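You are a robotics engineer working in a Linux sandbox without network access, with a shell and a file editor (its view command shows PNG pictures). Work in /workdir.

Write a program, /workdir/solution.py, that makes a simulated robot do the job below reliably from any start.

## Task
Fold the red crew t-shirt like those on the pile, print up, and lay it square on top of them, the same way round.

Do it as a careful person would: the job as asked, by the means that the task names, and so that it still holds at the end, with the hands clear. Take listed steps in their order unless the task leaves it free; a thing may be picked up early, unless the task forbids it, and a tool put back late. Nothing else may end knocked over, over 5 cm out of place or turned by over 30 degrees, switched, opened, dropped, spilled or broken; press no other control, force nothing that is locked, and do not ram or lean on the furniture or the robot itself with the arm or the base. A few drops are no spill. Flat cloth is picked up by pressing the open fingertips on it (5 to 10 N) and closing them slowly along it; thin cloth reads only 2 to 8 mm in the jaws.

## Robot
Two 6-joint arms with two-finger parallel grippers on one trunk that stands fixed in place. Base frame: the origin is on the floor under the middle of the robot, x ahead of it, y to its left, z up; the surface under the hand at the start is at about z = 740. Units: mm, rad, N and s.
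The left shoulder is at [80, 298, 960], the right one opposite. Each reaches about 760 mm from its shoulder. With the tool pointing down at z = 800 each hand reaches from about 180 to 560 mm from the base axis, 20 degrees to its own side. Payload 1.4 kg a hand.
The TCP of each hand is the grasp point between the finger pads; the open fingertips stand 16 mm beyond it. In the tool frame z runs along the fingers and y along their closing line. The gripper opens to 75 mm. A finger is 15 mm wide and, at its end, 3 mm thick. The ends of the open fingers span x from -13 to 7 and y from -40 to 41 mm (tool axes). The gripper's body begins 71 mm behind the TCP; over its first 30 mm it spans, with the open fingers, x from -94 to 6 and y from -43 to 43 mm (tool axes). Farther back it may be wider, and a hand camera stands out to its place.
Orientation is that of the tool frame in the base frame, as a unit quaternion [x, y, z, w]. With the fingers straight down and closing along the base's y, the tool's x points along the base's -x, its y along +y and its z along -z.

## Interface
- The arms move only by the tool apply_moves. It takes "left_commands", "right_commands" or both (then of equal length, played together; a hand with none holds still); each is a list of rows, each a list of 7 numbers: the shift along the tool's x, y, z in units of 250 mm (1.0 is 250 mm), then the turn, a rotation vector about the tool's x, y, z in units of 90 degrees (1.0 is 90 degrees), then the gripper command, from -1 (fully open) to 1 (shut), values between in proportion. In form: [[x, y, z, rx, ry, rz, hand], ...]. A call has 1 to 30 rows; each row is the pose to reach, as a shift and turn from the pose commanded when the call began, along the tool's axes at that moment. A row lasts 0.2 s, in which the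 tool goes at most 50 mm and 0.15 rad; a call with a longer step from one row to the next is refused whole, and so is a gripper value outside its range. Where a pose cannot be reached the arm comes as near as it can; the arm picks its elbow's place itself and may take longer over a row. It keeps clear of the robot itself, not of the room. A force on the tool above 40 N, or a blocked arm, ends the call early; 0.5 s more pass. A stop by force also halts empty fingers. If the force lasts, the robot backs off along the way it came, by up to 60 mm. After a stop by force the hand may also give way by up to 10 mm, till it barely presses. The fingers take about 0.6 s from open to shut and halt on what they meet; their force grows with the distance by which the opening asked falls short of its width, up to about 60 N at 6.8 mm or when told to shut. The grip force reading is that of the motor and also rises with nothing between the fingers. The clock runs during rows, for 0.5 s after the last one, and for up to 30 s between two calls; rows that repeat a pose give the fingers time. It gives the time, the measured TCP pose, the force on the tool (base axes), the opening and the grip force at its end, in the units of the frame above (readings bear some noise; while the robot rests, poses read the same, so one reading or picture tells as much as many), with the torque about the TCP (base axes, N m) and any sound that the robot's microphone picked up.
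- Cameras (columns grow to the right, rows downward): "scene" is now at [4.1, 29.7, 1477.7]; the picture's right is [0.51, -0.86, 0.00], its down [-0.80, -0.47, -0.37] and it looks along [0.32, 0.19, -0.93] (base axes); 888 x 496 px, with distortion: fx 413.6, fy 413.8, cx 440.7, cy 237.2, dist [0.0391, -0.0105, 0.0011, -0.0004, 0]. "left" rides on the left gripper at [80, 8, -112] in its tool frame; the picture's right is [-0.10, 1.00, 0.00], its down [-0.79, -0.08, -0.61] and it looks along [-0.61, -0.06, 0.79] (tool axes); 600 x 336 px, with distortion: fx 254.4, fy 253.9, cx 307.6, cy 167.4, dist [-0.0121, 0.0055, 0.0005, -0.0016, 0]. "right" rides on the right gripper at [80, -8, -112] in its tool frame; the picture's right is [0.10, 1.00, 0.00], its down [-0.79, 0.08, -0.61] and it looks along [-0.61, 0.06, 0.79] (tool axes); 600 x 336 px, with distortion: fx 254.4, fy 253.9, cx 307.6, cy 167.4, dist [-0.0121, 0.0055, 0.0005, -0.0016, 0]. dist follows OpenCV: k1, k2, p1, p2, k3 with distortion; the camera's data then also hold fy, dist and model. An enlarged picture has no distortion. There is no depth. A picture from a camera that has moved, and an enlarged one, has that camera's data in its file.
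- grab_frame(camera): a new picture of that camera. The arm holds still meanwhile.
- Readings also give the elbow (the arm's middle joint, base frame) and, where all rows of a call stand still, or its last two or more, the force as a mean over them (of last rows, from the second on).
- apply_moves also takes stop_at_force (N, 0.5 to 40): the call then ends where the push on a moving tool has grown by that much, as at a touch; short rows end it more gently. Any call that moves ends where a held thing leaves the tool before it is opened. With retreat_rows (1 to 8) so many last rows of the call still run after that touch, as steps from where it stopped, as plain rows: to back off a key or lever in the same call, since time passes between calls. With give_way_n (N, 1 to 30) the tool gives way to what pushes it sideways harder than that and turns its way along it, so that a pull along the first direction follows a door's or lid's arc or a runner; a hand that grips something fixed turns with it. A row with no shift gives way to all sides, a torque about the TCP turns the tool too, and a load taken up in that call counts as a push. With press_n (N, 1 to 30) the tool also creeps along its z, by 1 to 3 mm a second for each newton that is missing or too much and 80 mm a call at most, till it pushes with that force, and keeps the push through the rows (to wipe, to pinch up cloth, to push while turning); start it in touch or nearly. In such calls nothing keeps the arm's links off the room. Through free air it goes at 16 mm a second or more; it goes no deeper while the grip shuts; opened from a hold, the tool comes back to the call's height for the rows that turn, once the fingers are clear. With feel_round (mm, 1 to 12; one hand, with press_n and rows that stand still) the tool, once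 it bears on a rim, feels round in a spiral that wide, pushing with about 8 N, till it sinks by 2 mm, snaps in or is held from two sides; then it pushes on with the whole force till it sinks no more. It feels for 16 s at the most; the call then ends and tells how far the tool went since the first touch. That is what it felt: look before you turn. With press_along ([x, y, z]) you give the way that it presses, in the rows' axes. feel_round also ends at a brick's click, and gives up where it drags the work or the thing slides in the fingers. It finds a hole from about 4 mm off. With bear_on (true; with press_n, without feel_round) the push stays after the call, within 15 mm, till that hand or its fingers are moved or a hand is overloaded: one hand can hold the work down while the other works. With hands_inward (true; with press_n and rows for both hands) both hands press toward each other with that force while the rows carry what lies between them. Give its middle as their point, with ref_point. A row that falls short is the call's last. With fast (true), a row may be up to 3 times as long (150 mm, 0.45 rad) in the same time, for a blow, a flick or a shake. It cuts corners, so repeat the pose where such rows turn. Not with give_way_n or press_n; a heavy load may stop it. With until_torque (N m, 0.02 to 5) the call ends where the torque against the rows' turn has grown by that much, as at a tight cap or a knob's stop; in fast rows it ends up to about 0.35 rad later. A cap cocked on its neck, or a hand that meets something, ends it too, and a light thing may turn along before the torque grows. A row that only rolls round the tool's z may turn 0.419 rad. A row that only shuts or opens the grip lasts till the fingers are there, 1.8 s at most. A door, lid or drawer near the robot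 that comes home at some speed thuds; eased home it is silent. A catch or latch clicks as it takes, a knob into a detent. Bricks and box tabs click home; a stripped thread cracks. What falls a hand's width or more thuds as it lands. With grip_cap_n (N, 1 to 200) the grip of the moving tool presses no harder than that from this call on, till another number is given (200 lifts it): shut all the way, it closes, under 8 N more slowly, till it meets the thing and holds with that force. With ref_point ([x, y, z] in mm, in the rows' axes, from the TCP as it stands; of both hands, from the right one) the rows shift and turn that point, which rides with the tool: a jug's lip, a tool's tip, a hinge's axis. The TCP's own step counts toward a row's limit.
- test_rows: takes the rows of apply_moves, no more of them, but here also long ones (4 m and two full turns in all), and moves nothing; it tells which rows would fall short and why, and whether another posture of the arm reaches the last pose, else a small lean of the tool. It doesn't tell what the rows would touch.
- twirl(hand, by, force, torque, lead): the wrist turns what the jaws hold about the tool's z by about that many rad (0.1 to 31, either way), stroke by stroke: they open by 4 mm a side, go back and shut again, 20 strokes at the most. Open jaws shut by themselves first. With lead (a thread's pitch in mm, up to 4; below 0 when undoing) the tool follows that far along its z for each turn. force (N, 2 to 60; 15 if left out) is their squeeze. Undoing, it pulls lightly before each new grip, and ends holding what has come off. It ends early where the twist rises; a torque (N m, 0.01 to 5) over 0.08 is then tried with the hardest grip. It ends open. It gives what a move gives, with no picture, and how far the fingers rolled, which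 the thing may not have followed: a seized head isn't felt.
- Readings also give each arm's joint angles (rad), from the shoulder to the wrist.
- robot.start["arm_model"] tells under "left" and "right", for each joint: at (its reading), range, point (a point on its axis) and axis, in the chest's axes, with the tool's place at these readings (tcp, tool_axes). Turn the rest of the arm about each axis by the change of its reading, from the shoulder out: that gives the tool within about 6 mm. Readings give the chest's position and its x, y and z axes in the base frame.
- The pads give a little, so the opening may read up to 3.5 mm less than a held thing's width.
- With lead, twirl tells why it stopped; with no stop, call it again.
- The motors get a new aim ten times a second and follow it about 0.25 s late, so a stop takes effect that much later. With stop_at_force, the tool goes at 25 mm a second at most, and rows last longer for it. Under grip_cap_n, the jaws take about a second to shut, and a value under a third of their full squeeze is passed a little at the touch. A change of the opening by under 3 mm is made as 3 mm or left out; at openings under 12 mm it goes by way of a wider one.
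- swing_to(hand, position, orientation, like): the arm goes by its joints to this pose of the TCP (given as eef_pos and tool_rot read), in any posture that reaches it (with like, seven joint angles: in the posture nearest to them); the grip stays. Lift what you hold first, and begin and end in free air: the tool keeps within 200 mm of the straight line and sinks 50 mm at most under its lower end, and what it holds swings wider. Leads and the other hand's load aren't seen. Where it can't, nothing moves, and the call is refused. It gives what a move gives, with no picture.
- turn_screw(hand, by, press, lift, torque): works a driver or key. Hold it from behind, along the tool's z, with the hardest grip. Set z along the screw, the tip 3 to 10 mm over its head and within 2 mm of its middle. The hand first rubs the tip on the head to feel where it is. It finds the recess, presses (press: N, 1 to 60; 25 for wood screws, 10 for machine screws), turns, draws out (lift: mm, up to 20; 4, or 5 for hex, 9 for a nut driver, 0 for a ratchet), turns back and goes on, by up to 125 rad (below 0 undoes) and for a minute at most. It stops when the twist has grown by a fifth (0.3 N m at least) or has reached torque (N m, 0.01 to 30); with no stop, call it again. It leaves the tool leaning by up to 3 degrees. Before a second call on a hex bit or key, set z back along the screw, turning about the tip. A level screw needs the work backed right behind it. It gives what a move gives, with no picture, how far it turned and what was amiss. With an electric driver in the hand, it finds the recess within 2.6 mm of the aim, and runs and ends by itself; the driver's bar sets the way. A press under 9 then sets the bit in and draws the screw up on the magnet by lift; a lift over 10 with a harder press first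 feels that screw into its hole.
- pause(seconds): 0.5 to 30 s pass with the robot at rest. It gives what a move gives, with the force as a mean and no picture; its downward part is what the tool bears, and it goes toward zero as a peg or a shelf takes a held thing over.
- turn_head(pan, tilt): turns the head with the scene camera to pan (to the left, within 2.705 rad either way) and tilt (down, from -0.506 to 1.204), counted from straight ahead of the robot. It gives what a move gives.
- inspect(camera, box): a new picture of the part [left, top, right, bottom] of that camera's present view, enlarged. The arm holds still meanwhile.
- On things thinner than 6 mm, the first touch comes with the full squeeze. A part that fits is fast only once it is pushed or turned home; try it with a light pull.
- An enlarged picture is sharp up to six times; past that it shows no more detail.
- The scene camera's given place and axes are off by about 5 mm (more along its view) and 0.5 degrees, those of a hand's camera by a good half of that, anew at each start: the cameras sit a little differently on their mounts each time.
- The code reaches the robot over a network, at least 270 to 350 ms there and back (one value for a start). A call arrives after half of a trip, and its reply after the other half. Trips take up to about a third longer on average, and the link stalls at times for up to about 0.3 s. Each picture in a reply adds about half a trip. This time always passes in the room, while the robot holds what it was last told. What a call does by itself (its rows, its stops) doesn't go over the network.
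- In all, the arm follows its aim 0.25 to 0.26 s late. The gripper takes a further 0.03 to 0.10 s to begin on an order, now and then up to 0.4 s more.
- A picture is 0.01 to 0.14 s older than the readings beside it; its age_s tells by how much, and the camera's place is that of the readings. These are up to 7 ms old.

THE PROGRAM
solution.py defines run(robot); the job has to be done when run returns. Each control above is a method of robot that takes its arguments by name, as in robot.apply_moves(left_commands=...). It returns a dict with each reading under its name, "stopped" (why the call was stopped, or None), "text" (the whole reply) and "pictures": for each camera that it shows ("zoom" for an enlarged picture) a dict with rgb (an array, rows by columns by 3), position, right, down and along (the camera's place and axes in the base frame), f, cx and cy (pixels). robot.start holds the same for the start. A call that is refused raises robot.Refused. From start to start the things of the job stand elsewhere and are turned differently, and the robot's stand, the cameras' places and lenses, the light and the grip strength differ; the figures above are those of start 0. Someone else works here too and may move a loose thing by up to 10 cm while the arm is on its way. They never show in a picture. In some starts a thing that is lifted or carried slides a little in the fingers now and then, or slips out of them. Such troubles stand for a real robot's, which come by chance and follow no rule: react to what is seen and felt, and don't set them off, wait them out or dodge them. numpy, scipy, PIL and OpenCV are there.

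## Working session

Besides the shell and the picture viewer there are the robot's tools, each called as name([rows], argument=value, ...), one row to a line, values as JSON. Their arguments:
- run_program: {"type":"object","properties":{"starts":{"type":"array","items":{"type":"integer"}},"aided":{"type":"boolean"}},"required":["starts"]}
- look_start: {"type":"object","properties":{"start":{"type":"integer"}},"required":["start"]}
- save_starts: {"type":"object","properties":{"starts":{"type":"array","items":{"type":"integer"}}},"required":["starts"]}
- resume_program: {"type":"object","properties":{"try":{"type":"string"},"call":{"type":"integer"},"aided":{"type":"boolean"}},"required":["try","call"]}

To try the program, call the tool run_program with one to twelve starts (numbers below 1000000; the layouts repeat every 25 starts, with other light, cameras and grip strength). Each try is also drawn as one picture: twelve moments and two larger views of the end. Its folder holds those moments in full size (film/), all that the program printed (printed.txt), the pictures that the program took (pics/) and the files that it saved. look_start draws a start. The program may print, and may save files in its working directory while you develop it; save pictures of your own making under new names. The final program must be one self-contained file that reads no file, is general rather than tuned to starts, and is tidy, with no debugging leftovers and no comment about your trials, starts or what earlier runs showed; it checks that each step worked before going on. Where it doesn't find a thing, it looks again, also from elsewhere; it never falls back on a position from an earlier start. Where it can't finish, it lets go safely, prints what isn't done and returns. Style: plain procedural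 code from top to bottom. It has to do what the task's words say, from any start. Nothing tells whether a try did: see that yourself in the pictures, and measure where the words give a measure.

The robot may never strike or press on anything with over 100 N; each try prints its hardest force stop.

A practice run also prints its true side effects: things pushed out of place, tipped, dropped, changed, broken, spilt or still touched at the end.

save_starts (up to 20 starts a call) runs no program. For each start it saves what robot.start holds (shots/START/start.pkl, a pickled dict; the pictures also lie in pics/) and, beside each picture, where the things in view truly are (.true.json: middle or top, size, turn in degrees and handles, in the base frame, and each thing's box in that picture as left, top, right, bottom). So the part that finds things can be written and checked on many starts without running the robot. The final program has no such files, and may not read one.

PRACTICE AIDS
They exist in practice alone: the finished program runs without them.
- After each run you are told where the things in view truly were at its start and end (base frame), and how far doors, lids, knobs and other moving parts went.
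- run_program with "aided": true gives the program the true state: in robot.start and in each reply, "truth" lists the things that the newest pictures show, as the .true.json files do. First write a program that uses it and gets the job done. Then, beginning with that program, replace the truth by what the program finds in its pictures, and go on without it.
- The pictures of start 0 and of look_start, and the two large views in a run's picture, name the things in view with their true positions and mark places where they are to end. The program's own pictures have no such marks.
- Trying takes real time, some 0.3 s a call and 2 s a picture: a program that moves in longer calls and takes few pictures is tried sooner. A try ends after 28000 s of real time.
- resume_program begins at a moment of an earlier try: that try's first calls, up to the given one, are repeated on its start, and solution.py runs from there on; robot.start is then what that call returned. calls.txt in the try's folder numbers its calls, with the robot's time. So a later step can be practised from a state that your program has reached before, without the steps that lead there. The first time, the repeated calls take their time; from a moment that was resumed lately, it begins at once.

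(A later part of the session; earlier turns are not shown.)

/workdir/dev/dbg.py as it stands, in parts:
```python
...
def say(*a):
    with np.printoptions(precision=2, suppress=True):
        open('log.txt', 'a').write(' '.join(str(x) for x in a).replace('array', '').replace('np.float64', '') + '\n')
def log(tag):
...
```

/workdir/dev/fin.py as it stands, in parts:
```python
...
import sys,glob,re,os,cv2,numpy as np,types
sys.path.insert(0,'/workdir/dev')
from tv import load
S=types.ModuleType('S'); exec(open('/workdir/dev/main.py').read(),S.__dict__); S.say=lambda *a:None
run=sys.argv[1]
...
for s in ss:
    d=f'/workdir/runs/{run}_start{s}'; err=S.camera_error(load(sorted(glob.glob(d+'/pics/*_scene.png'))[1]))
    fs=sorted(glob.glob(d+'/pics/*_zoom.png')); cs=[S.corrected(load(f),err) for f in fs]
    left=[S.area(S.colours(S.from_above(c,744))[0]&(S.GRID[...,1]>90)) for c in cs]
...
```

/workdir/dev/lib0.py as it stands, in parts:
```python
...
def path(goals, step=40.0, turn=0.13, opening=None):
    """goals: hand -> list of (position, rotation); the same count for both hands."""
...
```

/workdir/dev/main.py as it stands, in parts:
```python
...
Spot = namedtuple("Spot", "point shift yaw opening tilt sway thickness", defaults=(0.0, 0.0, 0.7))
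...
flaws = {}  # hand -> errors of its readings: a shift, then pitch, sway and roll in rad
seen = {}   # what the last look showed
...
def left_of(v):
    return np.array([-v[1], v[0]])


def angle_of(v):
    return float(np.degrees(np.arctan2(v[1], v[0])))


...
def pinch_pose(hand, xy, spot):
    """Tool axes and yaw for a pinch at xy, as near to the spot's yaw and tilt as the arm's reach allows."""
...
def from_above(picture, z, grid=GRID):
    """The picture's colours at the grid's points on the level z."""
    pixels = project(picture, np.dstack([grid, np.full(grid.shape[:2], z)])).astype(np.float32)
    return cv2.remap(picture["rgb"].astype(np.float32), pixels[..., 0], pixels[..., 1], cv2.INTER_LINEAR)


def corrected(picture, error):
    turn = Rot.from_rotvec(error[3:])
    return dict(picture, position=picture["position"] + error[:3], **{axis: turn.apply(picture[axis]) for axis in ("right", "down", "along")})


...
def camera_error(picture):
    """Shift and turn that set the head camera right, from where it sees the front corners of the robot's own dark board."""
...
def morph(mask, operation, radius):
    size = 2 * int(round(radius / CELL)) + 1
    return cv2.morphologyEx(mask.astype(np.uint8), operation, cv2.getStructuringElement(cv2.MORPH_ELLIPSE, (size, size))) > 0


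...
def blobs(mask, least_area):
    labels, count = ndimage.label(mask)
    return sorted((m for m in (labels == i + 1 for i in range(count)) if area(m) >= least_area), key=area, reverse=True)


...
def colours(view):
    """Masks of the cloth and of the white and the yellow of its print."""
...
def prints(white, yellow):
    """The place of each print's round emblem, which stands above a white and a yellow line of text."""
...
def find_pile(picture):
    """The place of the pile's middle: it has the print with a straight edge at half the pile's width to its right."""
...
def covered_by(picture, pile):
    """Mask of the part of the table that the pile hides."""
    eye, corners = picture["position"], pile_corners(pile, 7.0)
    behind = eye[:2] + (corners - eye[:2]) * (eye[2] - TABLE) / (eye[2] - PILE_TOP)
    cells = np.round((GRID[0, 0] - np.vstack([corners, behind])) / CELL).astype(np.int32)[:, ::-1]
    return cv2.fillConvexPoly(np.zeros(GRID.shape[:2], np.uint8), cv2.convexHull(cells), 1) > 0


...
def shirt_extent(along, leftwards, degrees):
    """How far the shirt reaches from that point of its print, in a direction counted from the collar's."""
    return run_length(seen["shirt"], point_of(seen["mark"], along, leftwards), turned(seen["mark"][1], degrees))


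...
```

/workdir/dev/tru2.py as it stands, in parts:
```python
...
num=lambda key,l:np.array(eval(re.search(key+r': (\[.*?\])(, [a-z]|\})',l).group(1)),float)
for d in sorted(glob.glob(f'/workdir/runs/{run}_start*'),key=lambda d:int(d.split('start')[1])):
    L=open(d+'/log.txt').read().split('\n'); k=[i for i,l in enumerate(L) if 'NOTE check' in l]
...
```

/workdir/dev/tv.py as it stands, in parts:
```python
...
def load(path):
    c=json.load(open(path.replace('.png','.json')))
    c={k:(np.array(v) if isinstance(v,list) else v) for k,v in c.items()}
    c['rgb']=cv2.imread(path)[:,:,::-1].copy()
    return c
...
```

View /tmp/a.png

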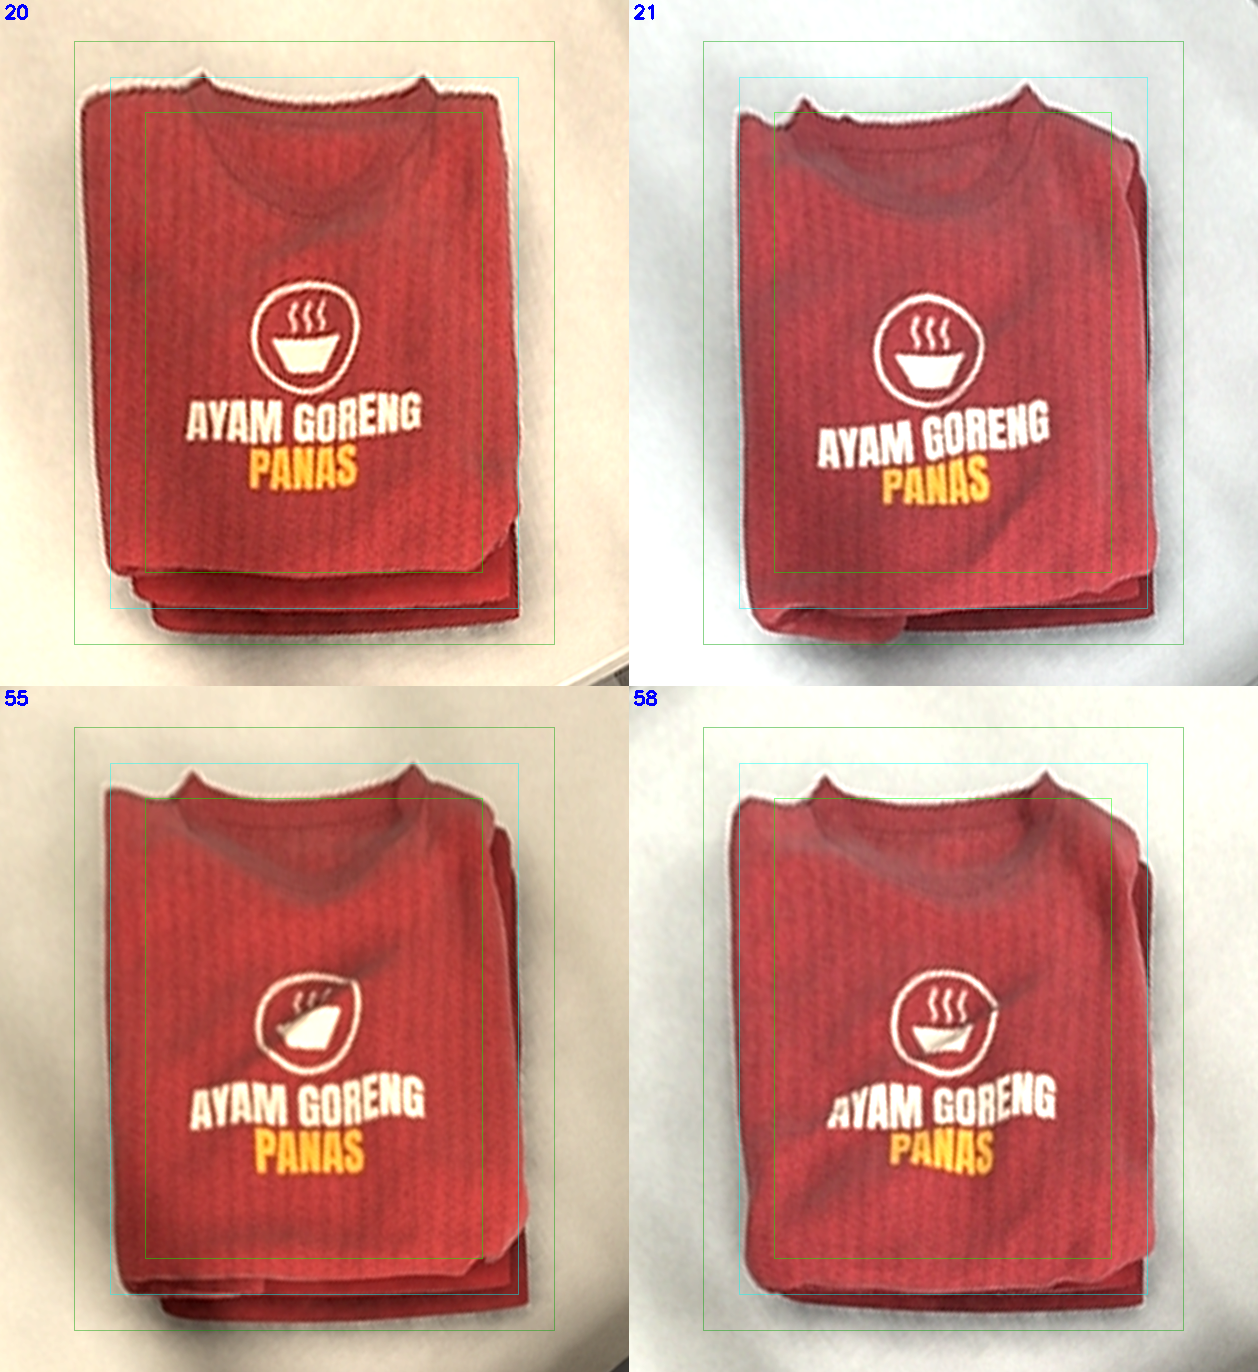

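View /workdir/runs/028_start21/film.png

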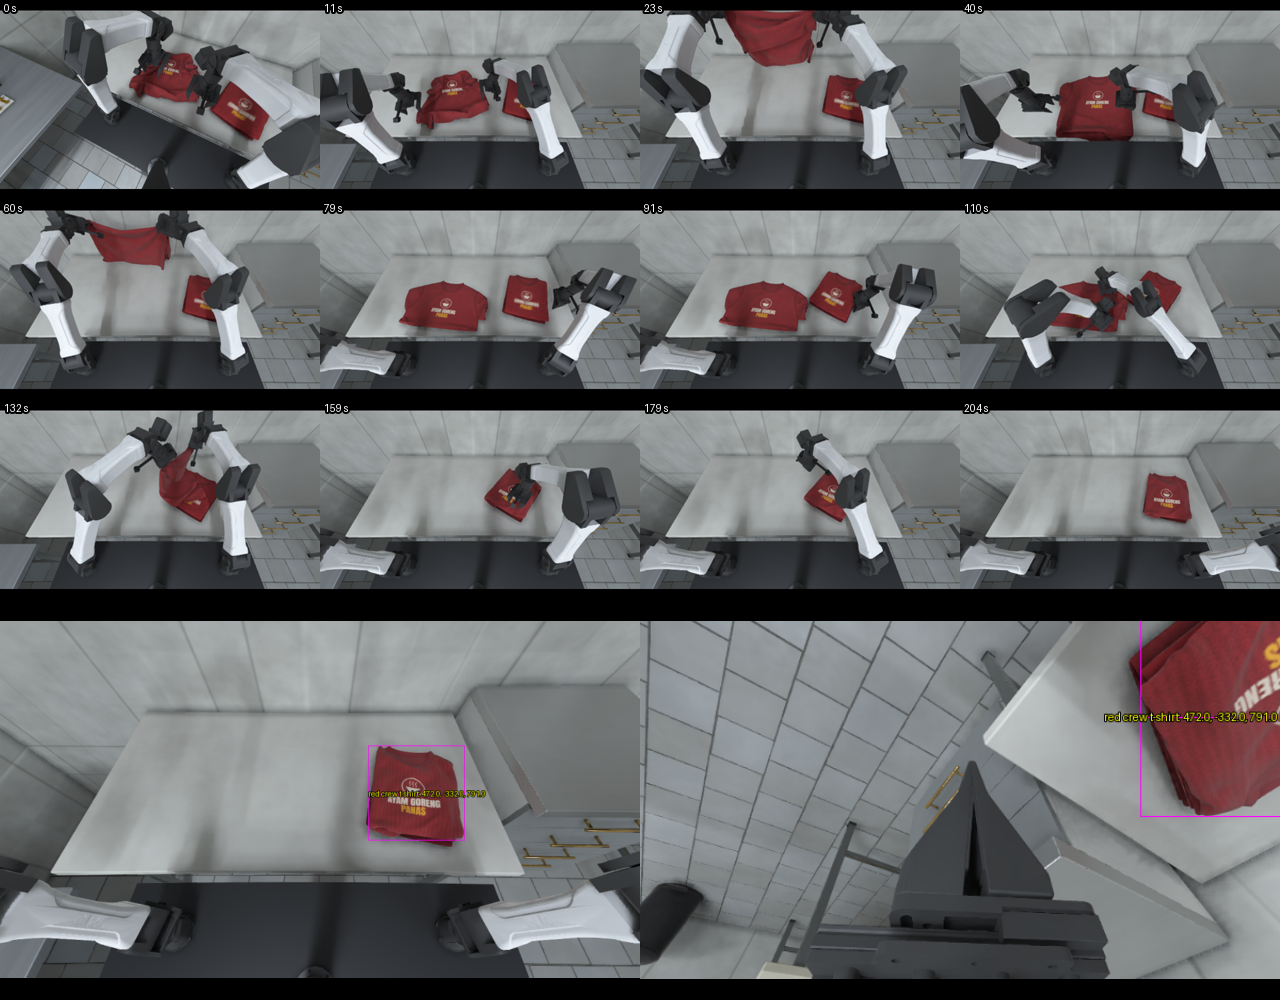

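```bash
cd /workdir && cat > dev/halved.py <<'EOF'
"""spread and halved shirt in the print's frame"""
import sys,glob,re,os,cv2,numpy as np,types
sys.path.insert(0,'/workdir/dev')
from tv import load
S=types.ModuleType('S'); exec(open('/workdir/dev/main.py').read(),S.__dict__); S.say=lambda *a:None
run=sys.argv[1]; which=int(os.environ.get('W',-1))
ss=sys.argv[2].split(',') if len(sys.argv)>2 else sorted((d.split('start')[1] for d in glob.glob(f'/workdir/runs/{run}_start*')),key=int)
ims=[]; res=float(os.environ.get('R',1.6))
for s in ss:
    d=f'/workdir/runs/{run}_start{s}'; err=S.camera_error(load(sorted(glob.glob(d+'/pics/*_scene.png'))[1]))
    n=lambda f:int(os.path.basename(f)[:3])
    k=[n(f) for f in sorted(glob.glob(d+'/pics/*_left.png'))[1:]][which]
    f=[f for f in sorted(glob.glob(d+'/pics/*_zoom.png')) if n(f)<k][-2]
    c=S.corrected(load(f),err); pile=S.find_pile(c); view=S.from_above(c,744); cloth,w,y=S.colours(view)
    loose=cloth&~S.covered_by(c,pile); sh=S.morph(S.blobs(S.morph(loose,cv2.MORPH_OPEN,12),15000)[0],cv2.MORPH_DILATE,12)&loose
    m=S.prints(w&sh,y&sh)[0]; S.seen.update(shirt=sh,mark=m)
    print('%3s'%s,m[0].round(),round(S.angle_of(m[1]),1),'waist',[int(S.shirt_extent(-100,a,180)+100) for a in (225,190,135,0,-135,-190,-225)],'seams',[int(S.shirt_extent(-130,0,a)) for a in (90,-90)],'sleeves',[int(S.shirt_extent(60,0,a)) for a in (90,-90)],'top',[int(S.shirt_extent(0,a,0)) for a in (135,0,-135)])
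    A,L=np.meshgrid(np.arange(220,-300,-res),np.arange(350,-350,-res),indexing='ij'); G=m[0]+A[...,None]*m[1]+L[...,None]*S.left_of(m[1])
    v=S.from_above(c,746,G)[:,:,::-1]; mk=v[...,2]>1.5*v[...,1]+6; im=np.clip(v*190/np.percentile(v[...,2][mk],80),0,255).astype(np.uint8).copy()
    px=lambda a,l:(int((350-l)/res),int((220-a)/res))
    cv2.line(im,px(-175,300),px(-175,-300),(255,255,0),1); cv2.putText(im,s,(4,18),0,.6,(255,0,0),2); ims.append(im)
while len(ims)%3: ims.append(ims[0]*0)
cv2.imwrite('/tmp/a.png',np.vstack([np.hstack(ims[i:i+3]) for i in range(0,len(ims),3)]))
EOF
python3 dev/halved.py 026; W=0 python3 dev/halved.py 028; cp /tmp/a.png /tmp/b.png; python3 dev/halved.py 028
```

```text
 18 [439. 222.] -9.2 waist [158, 163, 167, 177, 182, 181, 179] seams [249, 246] sleeves [302, 295] top [168, 177, 165]
 26 [442. 219.] -8.6 waist [162, 164, 167, 163, 163, 165, 162] seams [246, 244] sleeves [307, 303] top [165, 176, 170]
 39 [446. 213.] -11.5 waist [186, 182, 179, 173, 166, 161, 156] seams [248, 243] sleeves [302, 237] top [164, 177, 168]
 41 [447. 221.] -9.0 waist [175, 178, 180, 176, 172, 171, 168] seams [244, 246] sleeves [303, 247] top [166, 176, 164]
 43 [441. 220.] -9.5 waist [163, 171, 176, 178, 185, 185, 179] seams [244, 238] sleeves [296, 280] top [169, 179, 172]
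 44 [439. 219.] -8.6 waist [168, 168, 167, 167, 168, 172, 171] seams [244, 243] sleeves [302, 253] top [169, 180, 171]
 51 [443. 215.] -9.2 waist [161, 168, 174, 177, 178, 174, 171] seams [244, 245] sleeves [299, 286] top [164, 175, 169]
 52 [440. 219.] -9.1 waist [160, 165, 171, 177, 175, 176, 177] seams [242, 249] sleeves [300, 264] top [168, 179, 171]
 53 [442. 216.] -8.9 waist [162, 171, 175, 175, 179, 176, 174] seams [245, 241] sleeves [300, 254] top [165, 177, 166]
 65 [443. 223.] -7.6 waist [157, 158, 160, 163, 166, 168, 167] seams [248, 246] sleeves [303, 267] top [172, 178, 168]
 67 [441. 213.] -9.0 waist [171, 171, 175, 178, 178, 177, 176] seams [244, 241] sleeves [299, 285] top [167, 179, 165]
100 [437. 223.] -9.1 waist [171, 174, 179, 181, 180, 179, 176] seams [240, 247] sleeves [303, 230] top [170, 180, 168]
 20 [483. 133.] -0.7 waist [223, 251, 258, 286, 261, 250, 222] seams [237, 238] sleeves [281, 284] top [167, 183, 170]
 21 [512. 149.] 1.4 waist [283, 295, 297, 320, 321, 324, 299] seams [244, 237] sleeves [287, 286] top [162, 175, 164]
 22 [507.  51.] -2.9 waist [258, 311, 318, 311, 306, 304, 292] seams [240, 232] sleeves [290, 270] top [168, 180, 169]
 23 [507.  57.] -2.0 waist [264, 305, 306, 307, 310, 309, 295] seams [242, 241] sleeves [290, 281] top [166, 178, 165]
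 24 [510.  54.] -3.0 waist [318, 328, 325, 318, 311, 306, 284] seams [237, 239] sleeves [289, 281] top [162, 177, 168]
 54 [504.  91.] -1.3 waist [255, 300, 299, 304, 308, 307, 299] seams [246, 239] sleeves [294, 277] top [164, 178, 167]
 55 [509.  64.] 0.5 waist [298, 303, 299, 304, 309, 318, 310] seams [246, 243] sleeves [289, 284] top [164, 177, 170]
 56 [508.  58.] -2.6 waist [263, 313, 302, 302, 309, 308, 300] seams [241, 240] sleeves [290, 275] top [163, 177, 165]
 57 [502.  58.] -1.6 waist [300, 303, 301, 300, 304, 301, 288] seams [242, 237] sleeves [289, 278] top [165, 177, 167]
 58 [512.  52.] -1.5 waist [316, 321, 315, 320, 314, 315, 304] seams [244, 235] sleeves [291, 270] top [164, 177, 165]
 59 [509.  97.] -1.8 waist [260, 317, 321, 317, 312, 311, 296] seams [243, 240] sleeves [285, 280] top [162, 175, 161]
 60 [509. 134.] -1.8 waist [316, 321, 319, 313, 307, 313, 294] seams [244, 236] sleeves [284, 274] top [166, 178, 165]
 20 [439. 218.] -9.9 waist [175, 172, 171, 166, 165, 166, 164] seams [244, 247] sleeves [306, 220] top [168, 179, 172]
 21 [445. 226.] -8.4 waist [180, 183, 185, 178, 174, 169, 165] seams [243, 246] sleeves [300, 251] top [162, 177, 166]
 22 [439. 217.] -8.4 waist [165, 169, 171, 178, 180, 180, 179] seams [243, 243] sleeves [301, 252] top [171, 179, 168]
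 23 [444. 216.] -9.3 waist [174, 180, 182, 183, 181, 179, 176] seams [244, 245] sleeves [300, 257] top [168, 177, 163]
 24 [443. 219.] -8.6 waist [159, 165, 167, 172, 175, 174, 170] seams [240, 245] sleeves [297, 284] top [165, 177, 173]
 54 [442. 218.] -10.1 waist [176, 180, 181, 183, 181, 177, 173] seams [245, 243] sleeves [302, 271] top [168, 178, 164]
 55 [446. 221.] -10.1 waist [174, 175, 177, 174, 171, 167, 164] seams [247, 248] sleeves [307, 243] top [166, 179, 169]
 56 [444. 221.] -7.1 waist [156, 161, 165, 175, 185, 188, 189] seams [247, 246] sleeves [297, 266] top [173, 178, 164]
 57 [440. 225.] -8.5 waist [159, 164, 170, 175, 178, 176, 172] seams [245, 245] sleeves [304, 269] top [165, 177, 171]
 58 [443. 214.] -10.0 waist [178, 183, 184, 182, 179, 175, 170] seams [245, 246] sleeves [304, 261] top [161, 177, 170]
 59 [443. 219.] -9.8 waist [173, 175, 177, 179, 178, 178, 175] seams [247, 246] sleeves [293, 245] top [166, 174, 162]
 60 [440. 220.] -8.9 waist [179, 186, 186, 183, 180, 176, 168] seams [254, 239] sleeves [308, 261] top [166, 178, 164]
```

View /tmp/a.png

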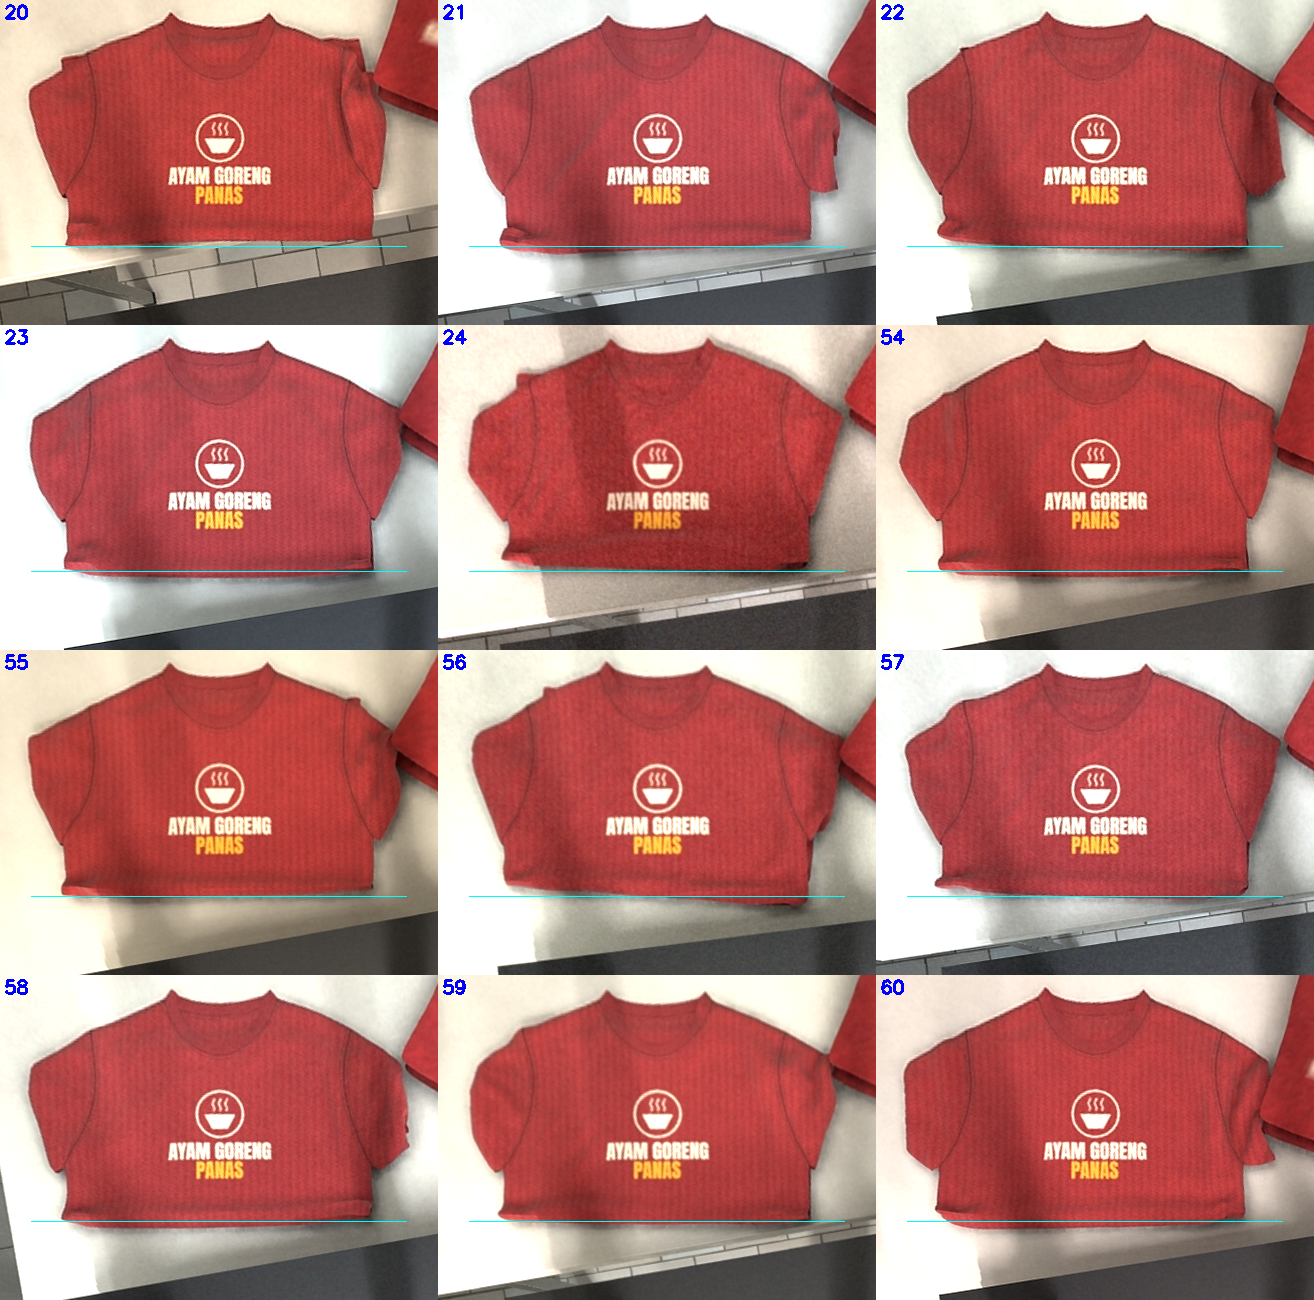

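```bash
cd /workdir && cat > dev/edge.py <<'EOF'
import sys,glob,re,os,cv2,numpy as np,types
sys.path.insert(0,'/workdir/dev')
from tv import load
S=types.ModuleType('S'); exec(open('/workdir/dev/main.py').read(),S.__dict__); S.say=lambda *a:None
ims=[]
for d,idx in (('028_start20',(0,2,4,7)),('028_start21',(4,)),('028_start59',(4,)),('026_start100',(4,)),('026_start26',(4,)),('026_start18',(4,))):
    d='/workdir/runs/'+d; err=S.camera_error(load(sorted(glob.glob(d+'/pics/*_scene.png'))[1]))
    for i in idx:
        c=S.corrected(load(sorted(glob.glob(d+'/pics/*_zoom.png'))[i]),err)
        G=np.stack(np.meshgrid(np.arange(800,140,-2.5),np.arange(620,-520,-2.5),indexing='ij'),-1)
        im=np.clip(S.from_above(c,740,G)[:,:,::-1]*1.3,0,255).astype(np.uint8).copy()
        for x in (200,250,300): cv2.line(im,(0,int((800-x)/2.5)),(456,int((800-x)/2.5)),(0,255,0),1)
        cv2.putText(im,d[-8:],(4,18),0,.6,(255,0,0),2); ims.append(im)
cv2.imwrite('/tmp/a.png',np.vstack([np.hstack(ims[i:i+3]) for i in range(0,len(ims),3)]))
EOF
python3 dev/edge.py
```

```text
(no output)
```

View /tmp/a.png

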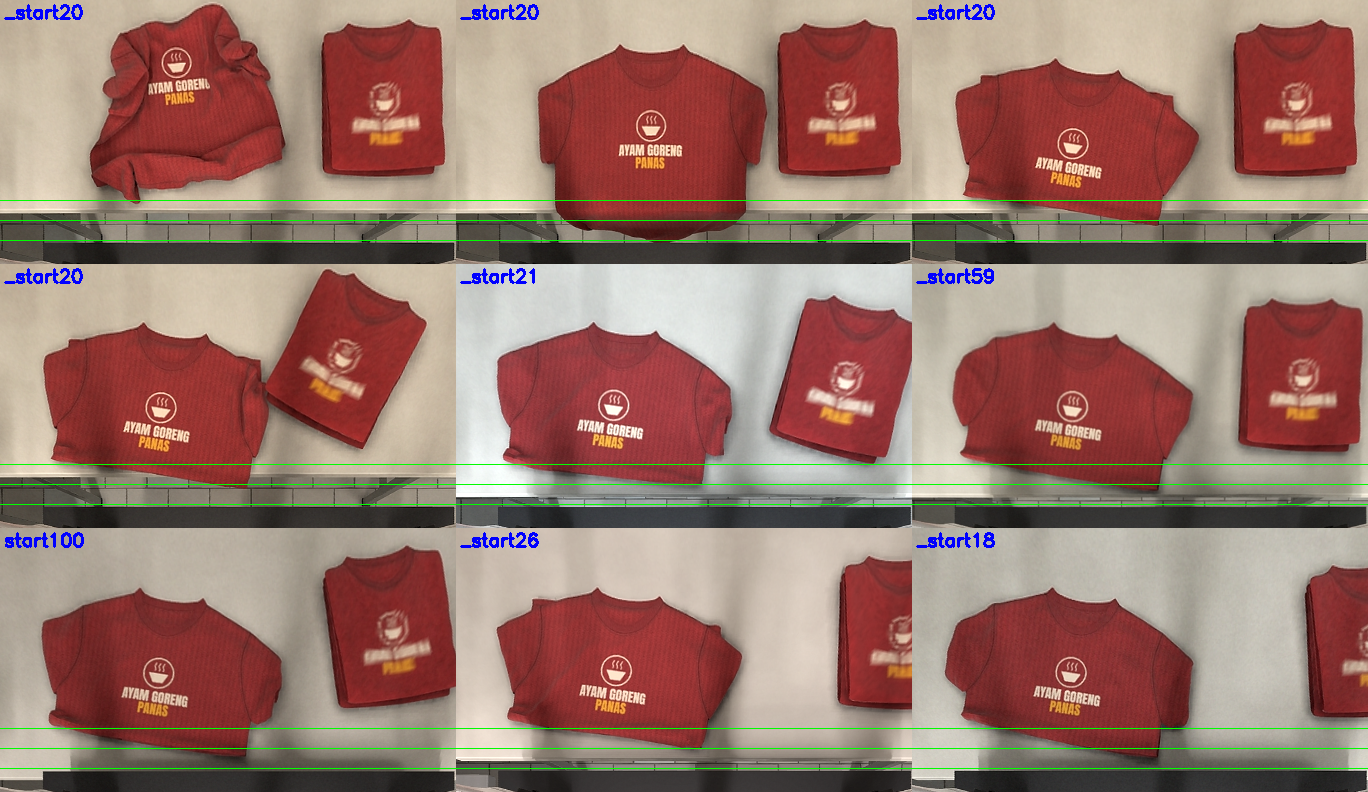

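View /workdir/runs/028_start20/film.png

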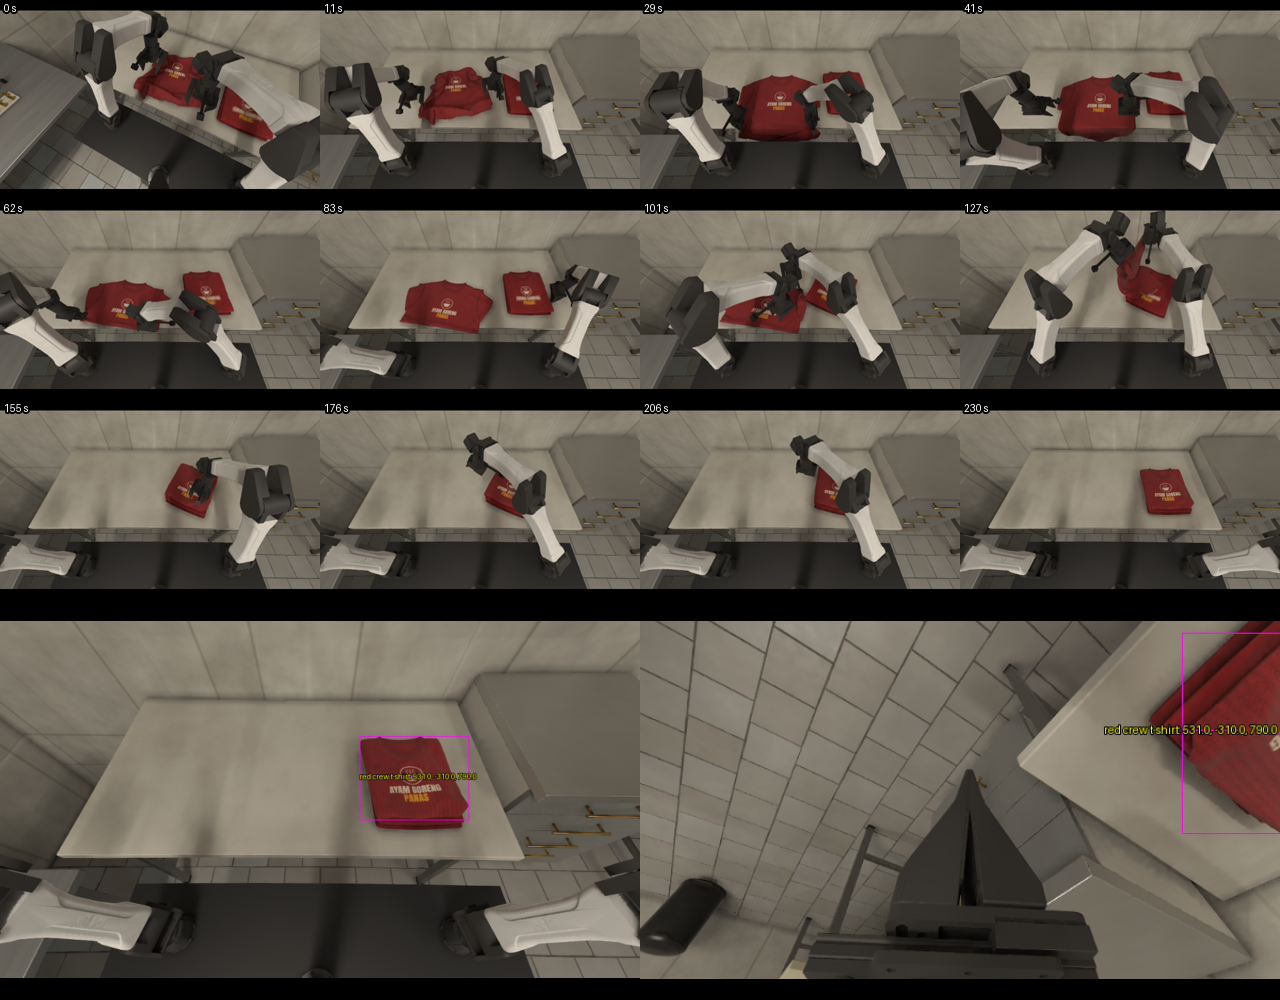

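```bash
cd /workdir && cat > dev/edge.py <<'EOF'
import sys,glob,re,os,cv2,numpy as np,types,pickle
sys.path.insert(0,'/workdir/dev')
from tv import load
S=types.ModuleType('S'); exec(open('/workdir/dev/main.py').read(),S.__dict__); S.say=lambda *a:None
by={}
for d in sorted(glob.glob('/workdir/runs/0[12]*_start*')):
    s=d.split('start')[1]
    if not s.isdigit() or not os.path.exists(d+'/pics/000_scene.png'): continue
    sc=sorted(glob.glob(d+'/pics/*_scene.png')); z=sorted(glob.glob(d+'/pics/*_zoom.png'))
    if len(sc)>1 and z and int(os.path.basename(z[0])[:3])<9: by[int(s)]=(sc[1],z[0])
pickle.dump(by,open('/tmp/by.pkl','wb'))
ims=[]
for l in range(25):
    s=max(k for k in by if k%25==l); c=S.corrected(load(by[s][1]),S.camera_error(load(by[s][0])))
    G=np.stack(np.meshgrid(np.arange(400,150,-2.),np.arange(820,-820,-3.8),indexing='ij'),-1)
    im=np.clip(S.from_above(c,740,G)[:,:,::-1]*1.2,0,255).astype(np.uint8).copy()
    for x in (200,250,300): cv2.line(im,(0,int((400-x)/2)),(20,int((400-x)/2)),(0,255,0),1)
    cv2.putText(im,f'{l} ({s})',(4,18),0,.6,(255,0,0),2); ims.append(im)
while len(ims)%3: ims.append(ims[0]*0)
cv2.imwrite('/tmp/a.png',np.vstack([np.hstack(ims[i:i+3]) for i in range(0,len(ims),3)])); print(sorted(by))
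EOF
python3 dev/edge.py
```

```text
[0, 1, 2, 3, 4, 5, 6, 7, 8, 9, 10, 11, 12, 13, 14, 15, 16, 17, 18, 19, 20, 21, 22, 23, 24, 26, 27, 28, 29, 30, 31, 32, 33, 34, 35, 36, 37, 38, 39, 40, 41, 42, 43, 44, 51, 52, 53, 54, 55, 56, 57, 58, 59, 60, 65, 67, 100]
```

View /tmp/a.png

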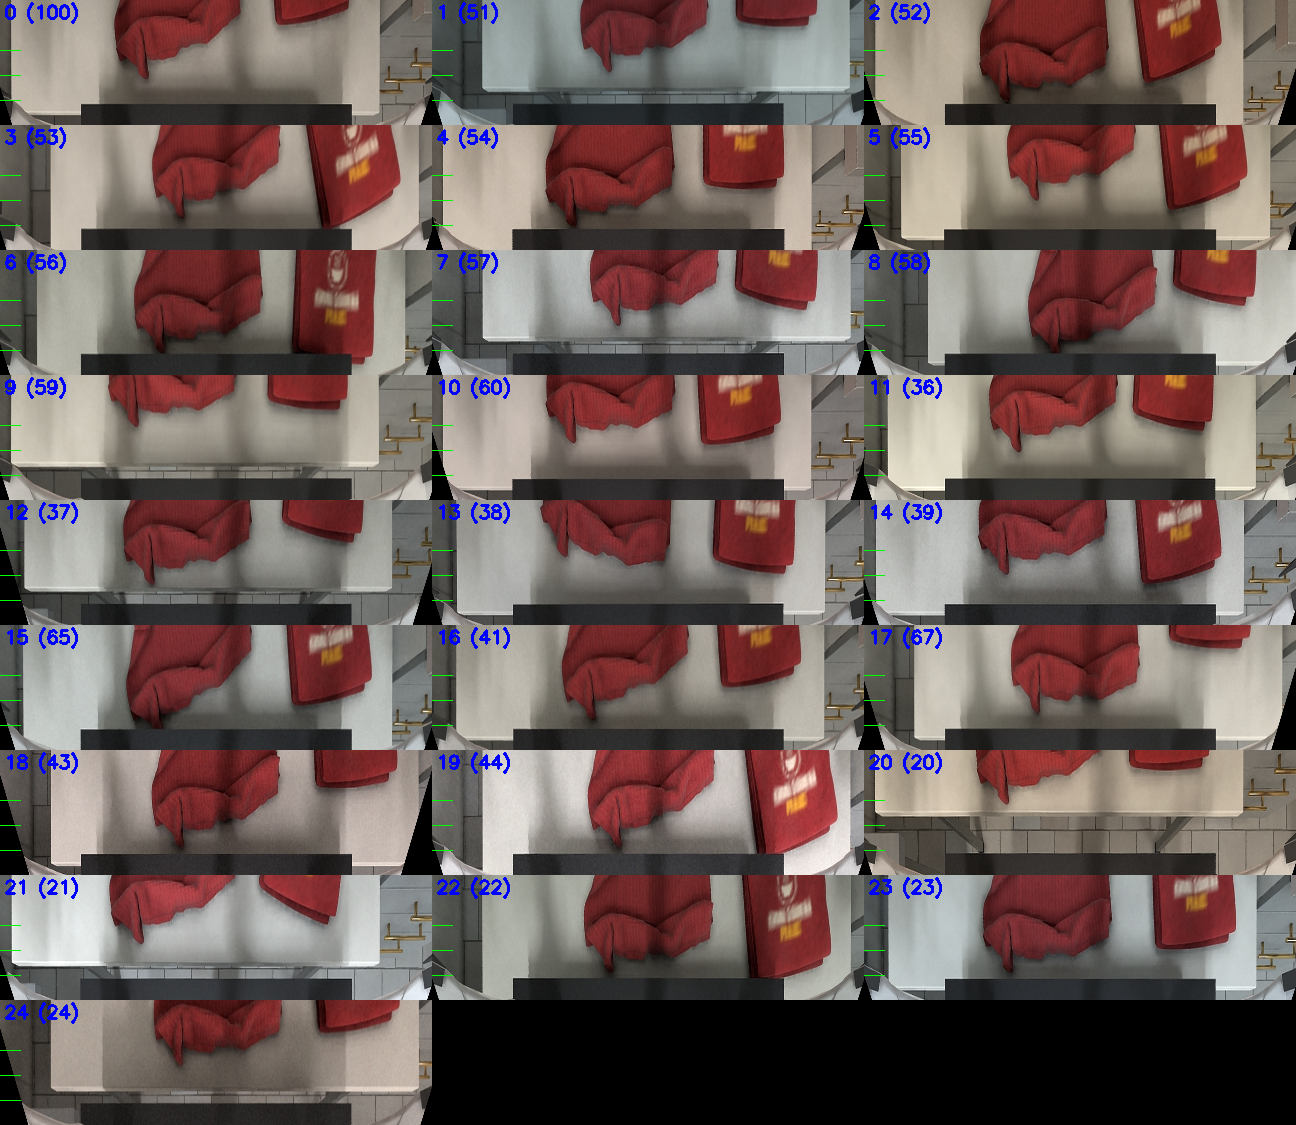

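```bash
cd /workdir && cat > dev/edge2.py <<'EOF'
import sys,glob,re,os,cv2,numpy as np,types,pickle
from scipy import ndimage
sys.path.insert(0,'/workdir/dev')
from tv import load
S=types.ModuleType('S'); exec(open('/workdir/dev/main.py').read(),S.__dict__); S.say=lambda *a:None
by=pickle.load(open('/tmp/by.pkl','rb'))
for s in sorted(by,key=lambda s:(s%25,s)):
    p=load(by[s][0]); c=S.corrected(p,S.camera_error(p))
    xs,ys=np.arange(205.,345.),np.arange(-420.,521.,20.)
    grey=np.log(S.from_above(c,740,np.dstack(np.meshgrid(xs,ys,indexing='ij'))).mean(2)+8)
    rise=np.median(ndimage.gaussian_filter1d(ndimage.uniform_filter1d(grey,3,axis=1),2,axis=0,order=1),axis=1)
    print(s,(xs[rise.argmax()],round(float(rise.max()),3),round(float(rise[35:].max()),3)),end='; ')
print()
S.flaws.update(left=np.zeros(6),right=np.zeros(6))
for pi in (-.05,0,.06):
  S.flaws['right'][3]=pi
  for xy in ((520,70),(545,70),(545,50),(560,70),(560,50)):
    R,yaw=S.pinch_pose('right',np.array(xy,float),S.Spot(None,None,15,62)); print(pi,xy,yaw,round(np.degrees(np.arccos(-R[2,2]))))
EOF
python3 dev/edge2.py | sed 's/np.float64//g'; grep -h -A8 TARGET runs/026_start*/log.txt | grep "pinch right" | tr '\n' ';'; for d in runs/026_start*; do grep "pinch right" $d/log.txt | tail -1; done | tr '\n' ';';  for d in runs/026_start*; do grep "pinch left" $d/log.txt | tail -1; done | tr '\n' ';'
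```

```text
0 ((226.0), 0.014, 0.006); 100 ((226.0), 0.015, 0.007); 1 ((216.0), 0.032, 0.003); 26 ((214.0), 0.054, 0.006); 51 ((214.0), 0.036, 0.005); 2 ((255.0), 0.007, 0.007); 27 ((252.0), 0.006, 0.006); 52 ((255.0), 0.008, 0.008); 3 ((226.0), 0.012, 0.005); 28 ((274.0), 0.003, 0.003); 53 ((226.0), 0.013, 0.004); 4 ((223.0), 0.01, 0.003); 29 ((338.0), 0.004, 0.004); 54 ((224.0), 0.009, 0.006); 5 ((229.0), 0.012, 0.007); 30 ((220.0), 0.011, 0.006); 55 ((219.0), 0.013, 0.006); 6 ((253.0), 0.008, 0.008); 31 ((226.0), 0.014, 0.007); 56 ((226.0), 0.009, 0.009); 7 ((218.0), 0.012, 0.002); 32 ((214.0), 0.035, 0.003); 57 ((214.0), 0.049, 0.005); 8 ((248.0), 0.004, 0.004); 33 ((220.0), 0.014, 0.006); 58 ((224.0), 0.008, 0.007); 9 ((226.0), 0.047, 0.008); 34 ((228.0), 0.038, 0.006); 59 ((211.0), 0.036, 0.006); 10 ((225.0), 0.005, 0.004); 35 ((221.0), 0.004, 0.003); 60 ((222.0), 0.019, 0.007); 11 ((225.0), 0.017, 0.006); 36 ((220.0), 0.012, 0.007); 12 ((227.0), 0.059, 0.006); 37 ((215.0), 0.037, 0.005); 13 ((220.0), 0.003, 0.002); 38 ((226.0), 0.012, 0.005); 14 ((251.0), 0.004, 0.004); 39 ((221.0), 0.01, 0.007); 15 ((341.0), 0.004, 0.004); 40 ((234.0), 0.008, 0.007); 65 ((225.0), 0.01, 0.007); 16 ((228.0), 0.003, 0.002); 41 ((221.0), 0.015, 0.003); 17 ((222.0), 0.013, 0.004); 42 ((219.0), 0.014, 0.004); 67 ((221.0), 0.016, 0.004); 18 ((226.0), 0.013, 0.006); 43 ((217.0), 0.012, 0.005); 19 ((223.0), 0.017, 0.006); 44 ((224.0), 0.014, 0.005); 20 ((243.0), 0.049, 0.049); 21 ((216.0), 0.04, 0.006); 22 ((250.0), 0.008, 0.008); 23 ((225.0), 0.007, 0.005); 24 ((212.0), 0.043, 0.003); 
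-0.05 (520, 70) 15.0 28
-0.05 (545, 70) 15.0 32
-0.05 (545, 50) 15.0 30
-0.05 (560, 70) 15.0 36
-0.05 (560, 50) 15.0 32
0 (520, 70) 15.0 26
0 (545, 70) 15.0 32
0 (545, 50) 15.0 28
0 (560, 70) 15.0 34
0 (560, 50) 15.0 30
0.06 (520, 70) 15.0 26
0.06 (545, 70) 15.0 30
0.06 (545, 50) 15.0 26
0.06 (560, 70) 15.0 32
0.06 (560, 50) 15.0 30
pinch right [499.  76.] 15 15 24;pinch right [501.  75.] 15 15 24;pinch right [537.  68.] 15 15 30;pinch right [527.  59.] 12 12 26;pinch right [522.  73.] 15 15 28;pinch right [502.  72.] 15 15 24;pinch right [523.  69.] 15 15 28;pinch right [506.  68.] 15 15 24;pinch right [509.  71.] 15 15 24;pinch right [505.  69.] 15 15 24;pinch right [534.  75.] 16 16 30;pinch right [505.  66.] 15 15 22;pinch right [499.  76.] 15 15 22;pinch right [501.  75.] 15 15 26;pinch right [537.  68.] 15 15 28;pinch right [515.  61.] 12 12 22;pinch right [522.  73.] 15 15 26;pinch right [502.  72.] 15 15 24;pinch right [511.  71.] 15 15 24;pinch right [506.  68.] 15 15 22;pinch right [509.  71.] 15 15 24;pinch right [505.  69.] 15 15 24;pinch right [534.  75.] 16 16 28;pinch right [505.  66.] 15 15 20;pinch left [260. 110.] -45 -45 0;pinch left [260. 109.] -45 -45 4;pinch left [284. 102.] -45 -45 8;pinch left [279. 104.] -45 -45 8;pinch left [278. 106.] -45 -45 8;pinch left [259. 108.] -45 -45 8;pinch left [275. 102.] -45 -45 8;pinch left [268. 101.] -45 -45 6;pinch left [269. 105.] -45 -45 8;pinch left [267. 101.] -45 -45 8;pinch left [284. 103.] -45 -45 8;pinch left [268.  98.] -45 -45 8;
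```

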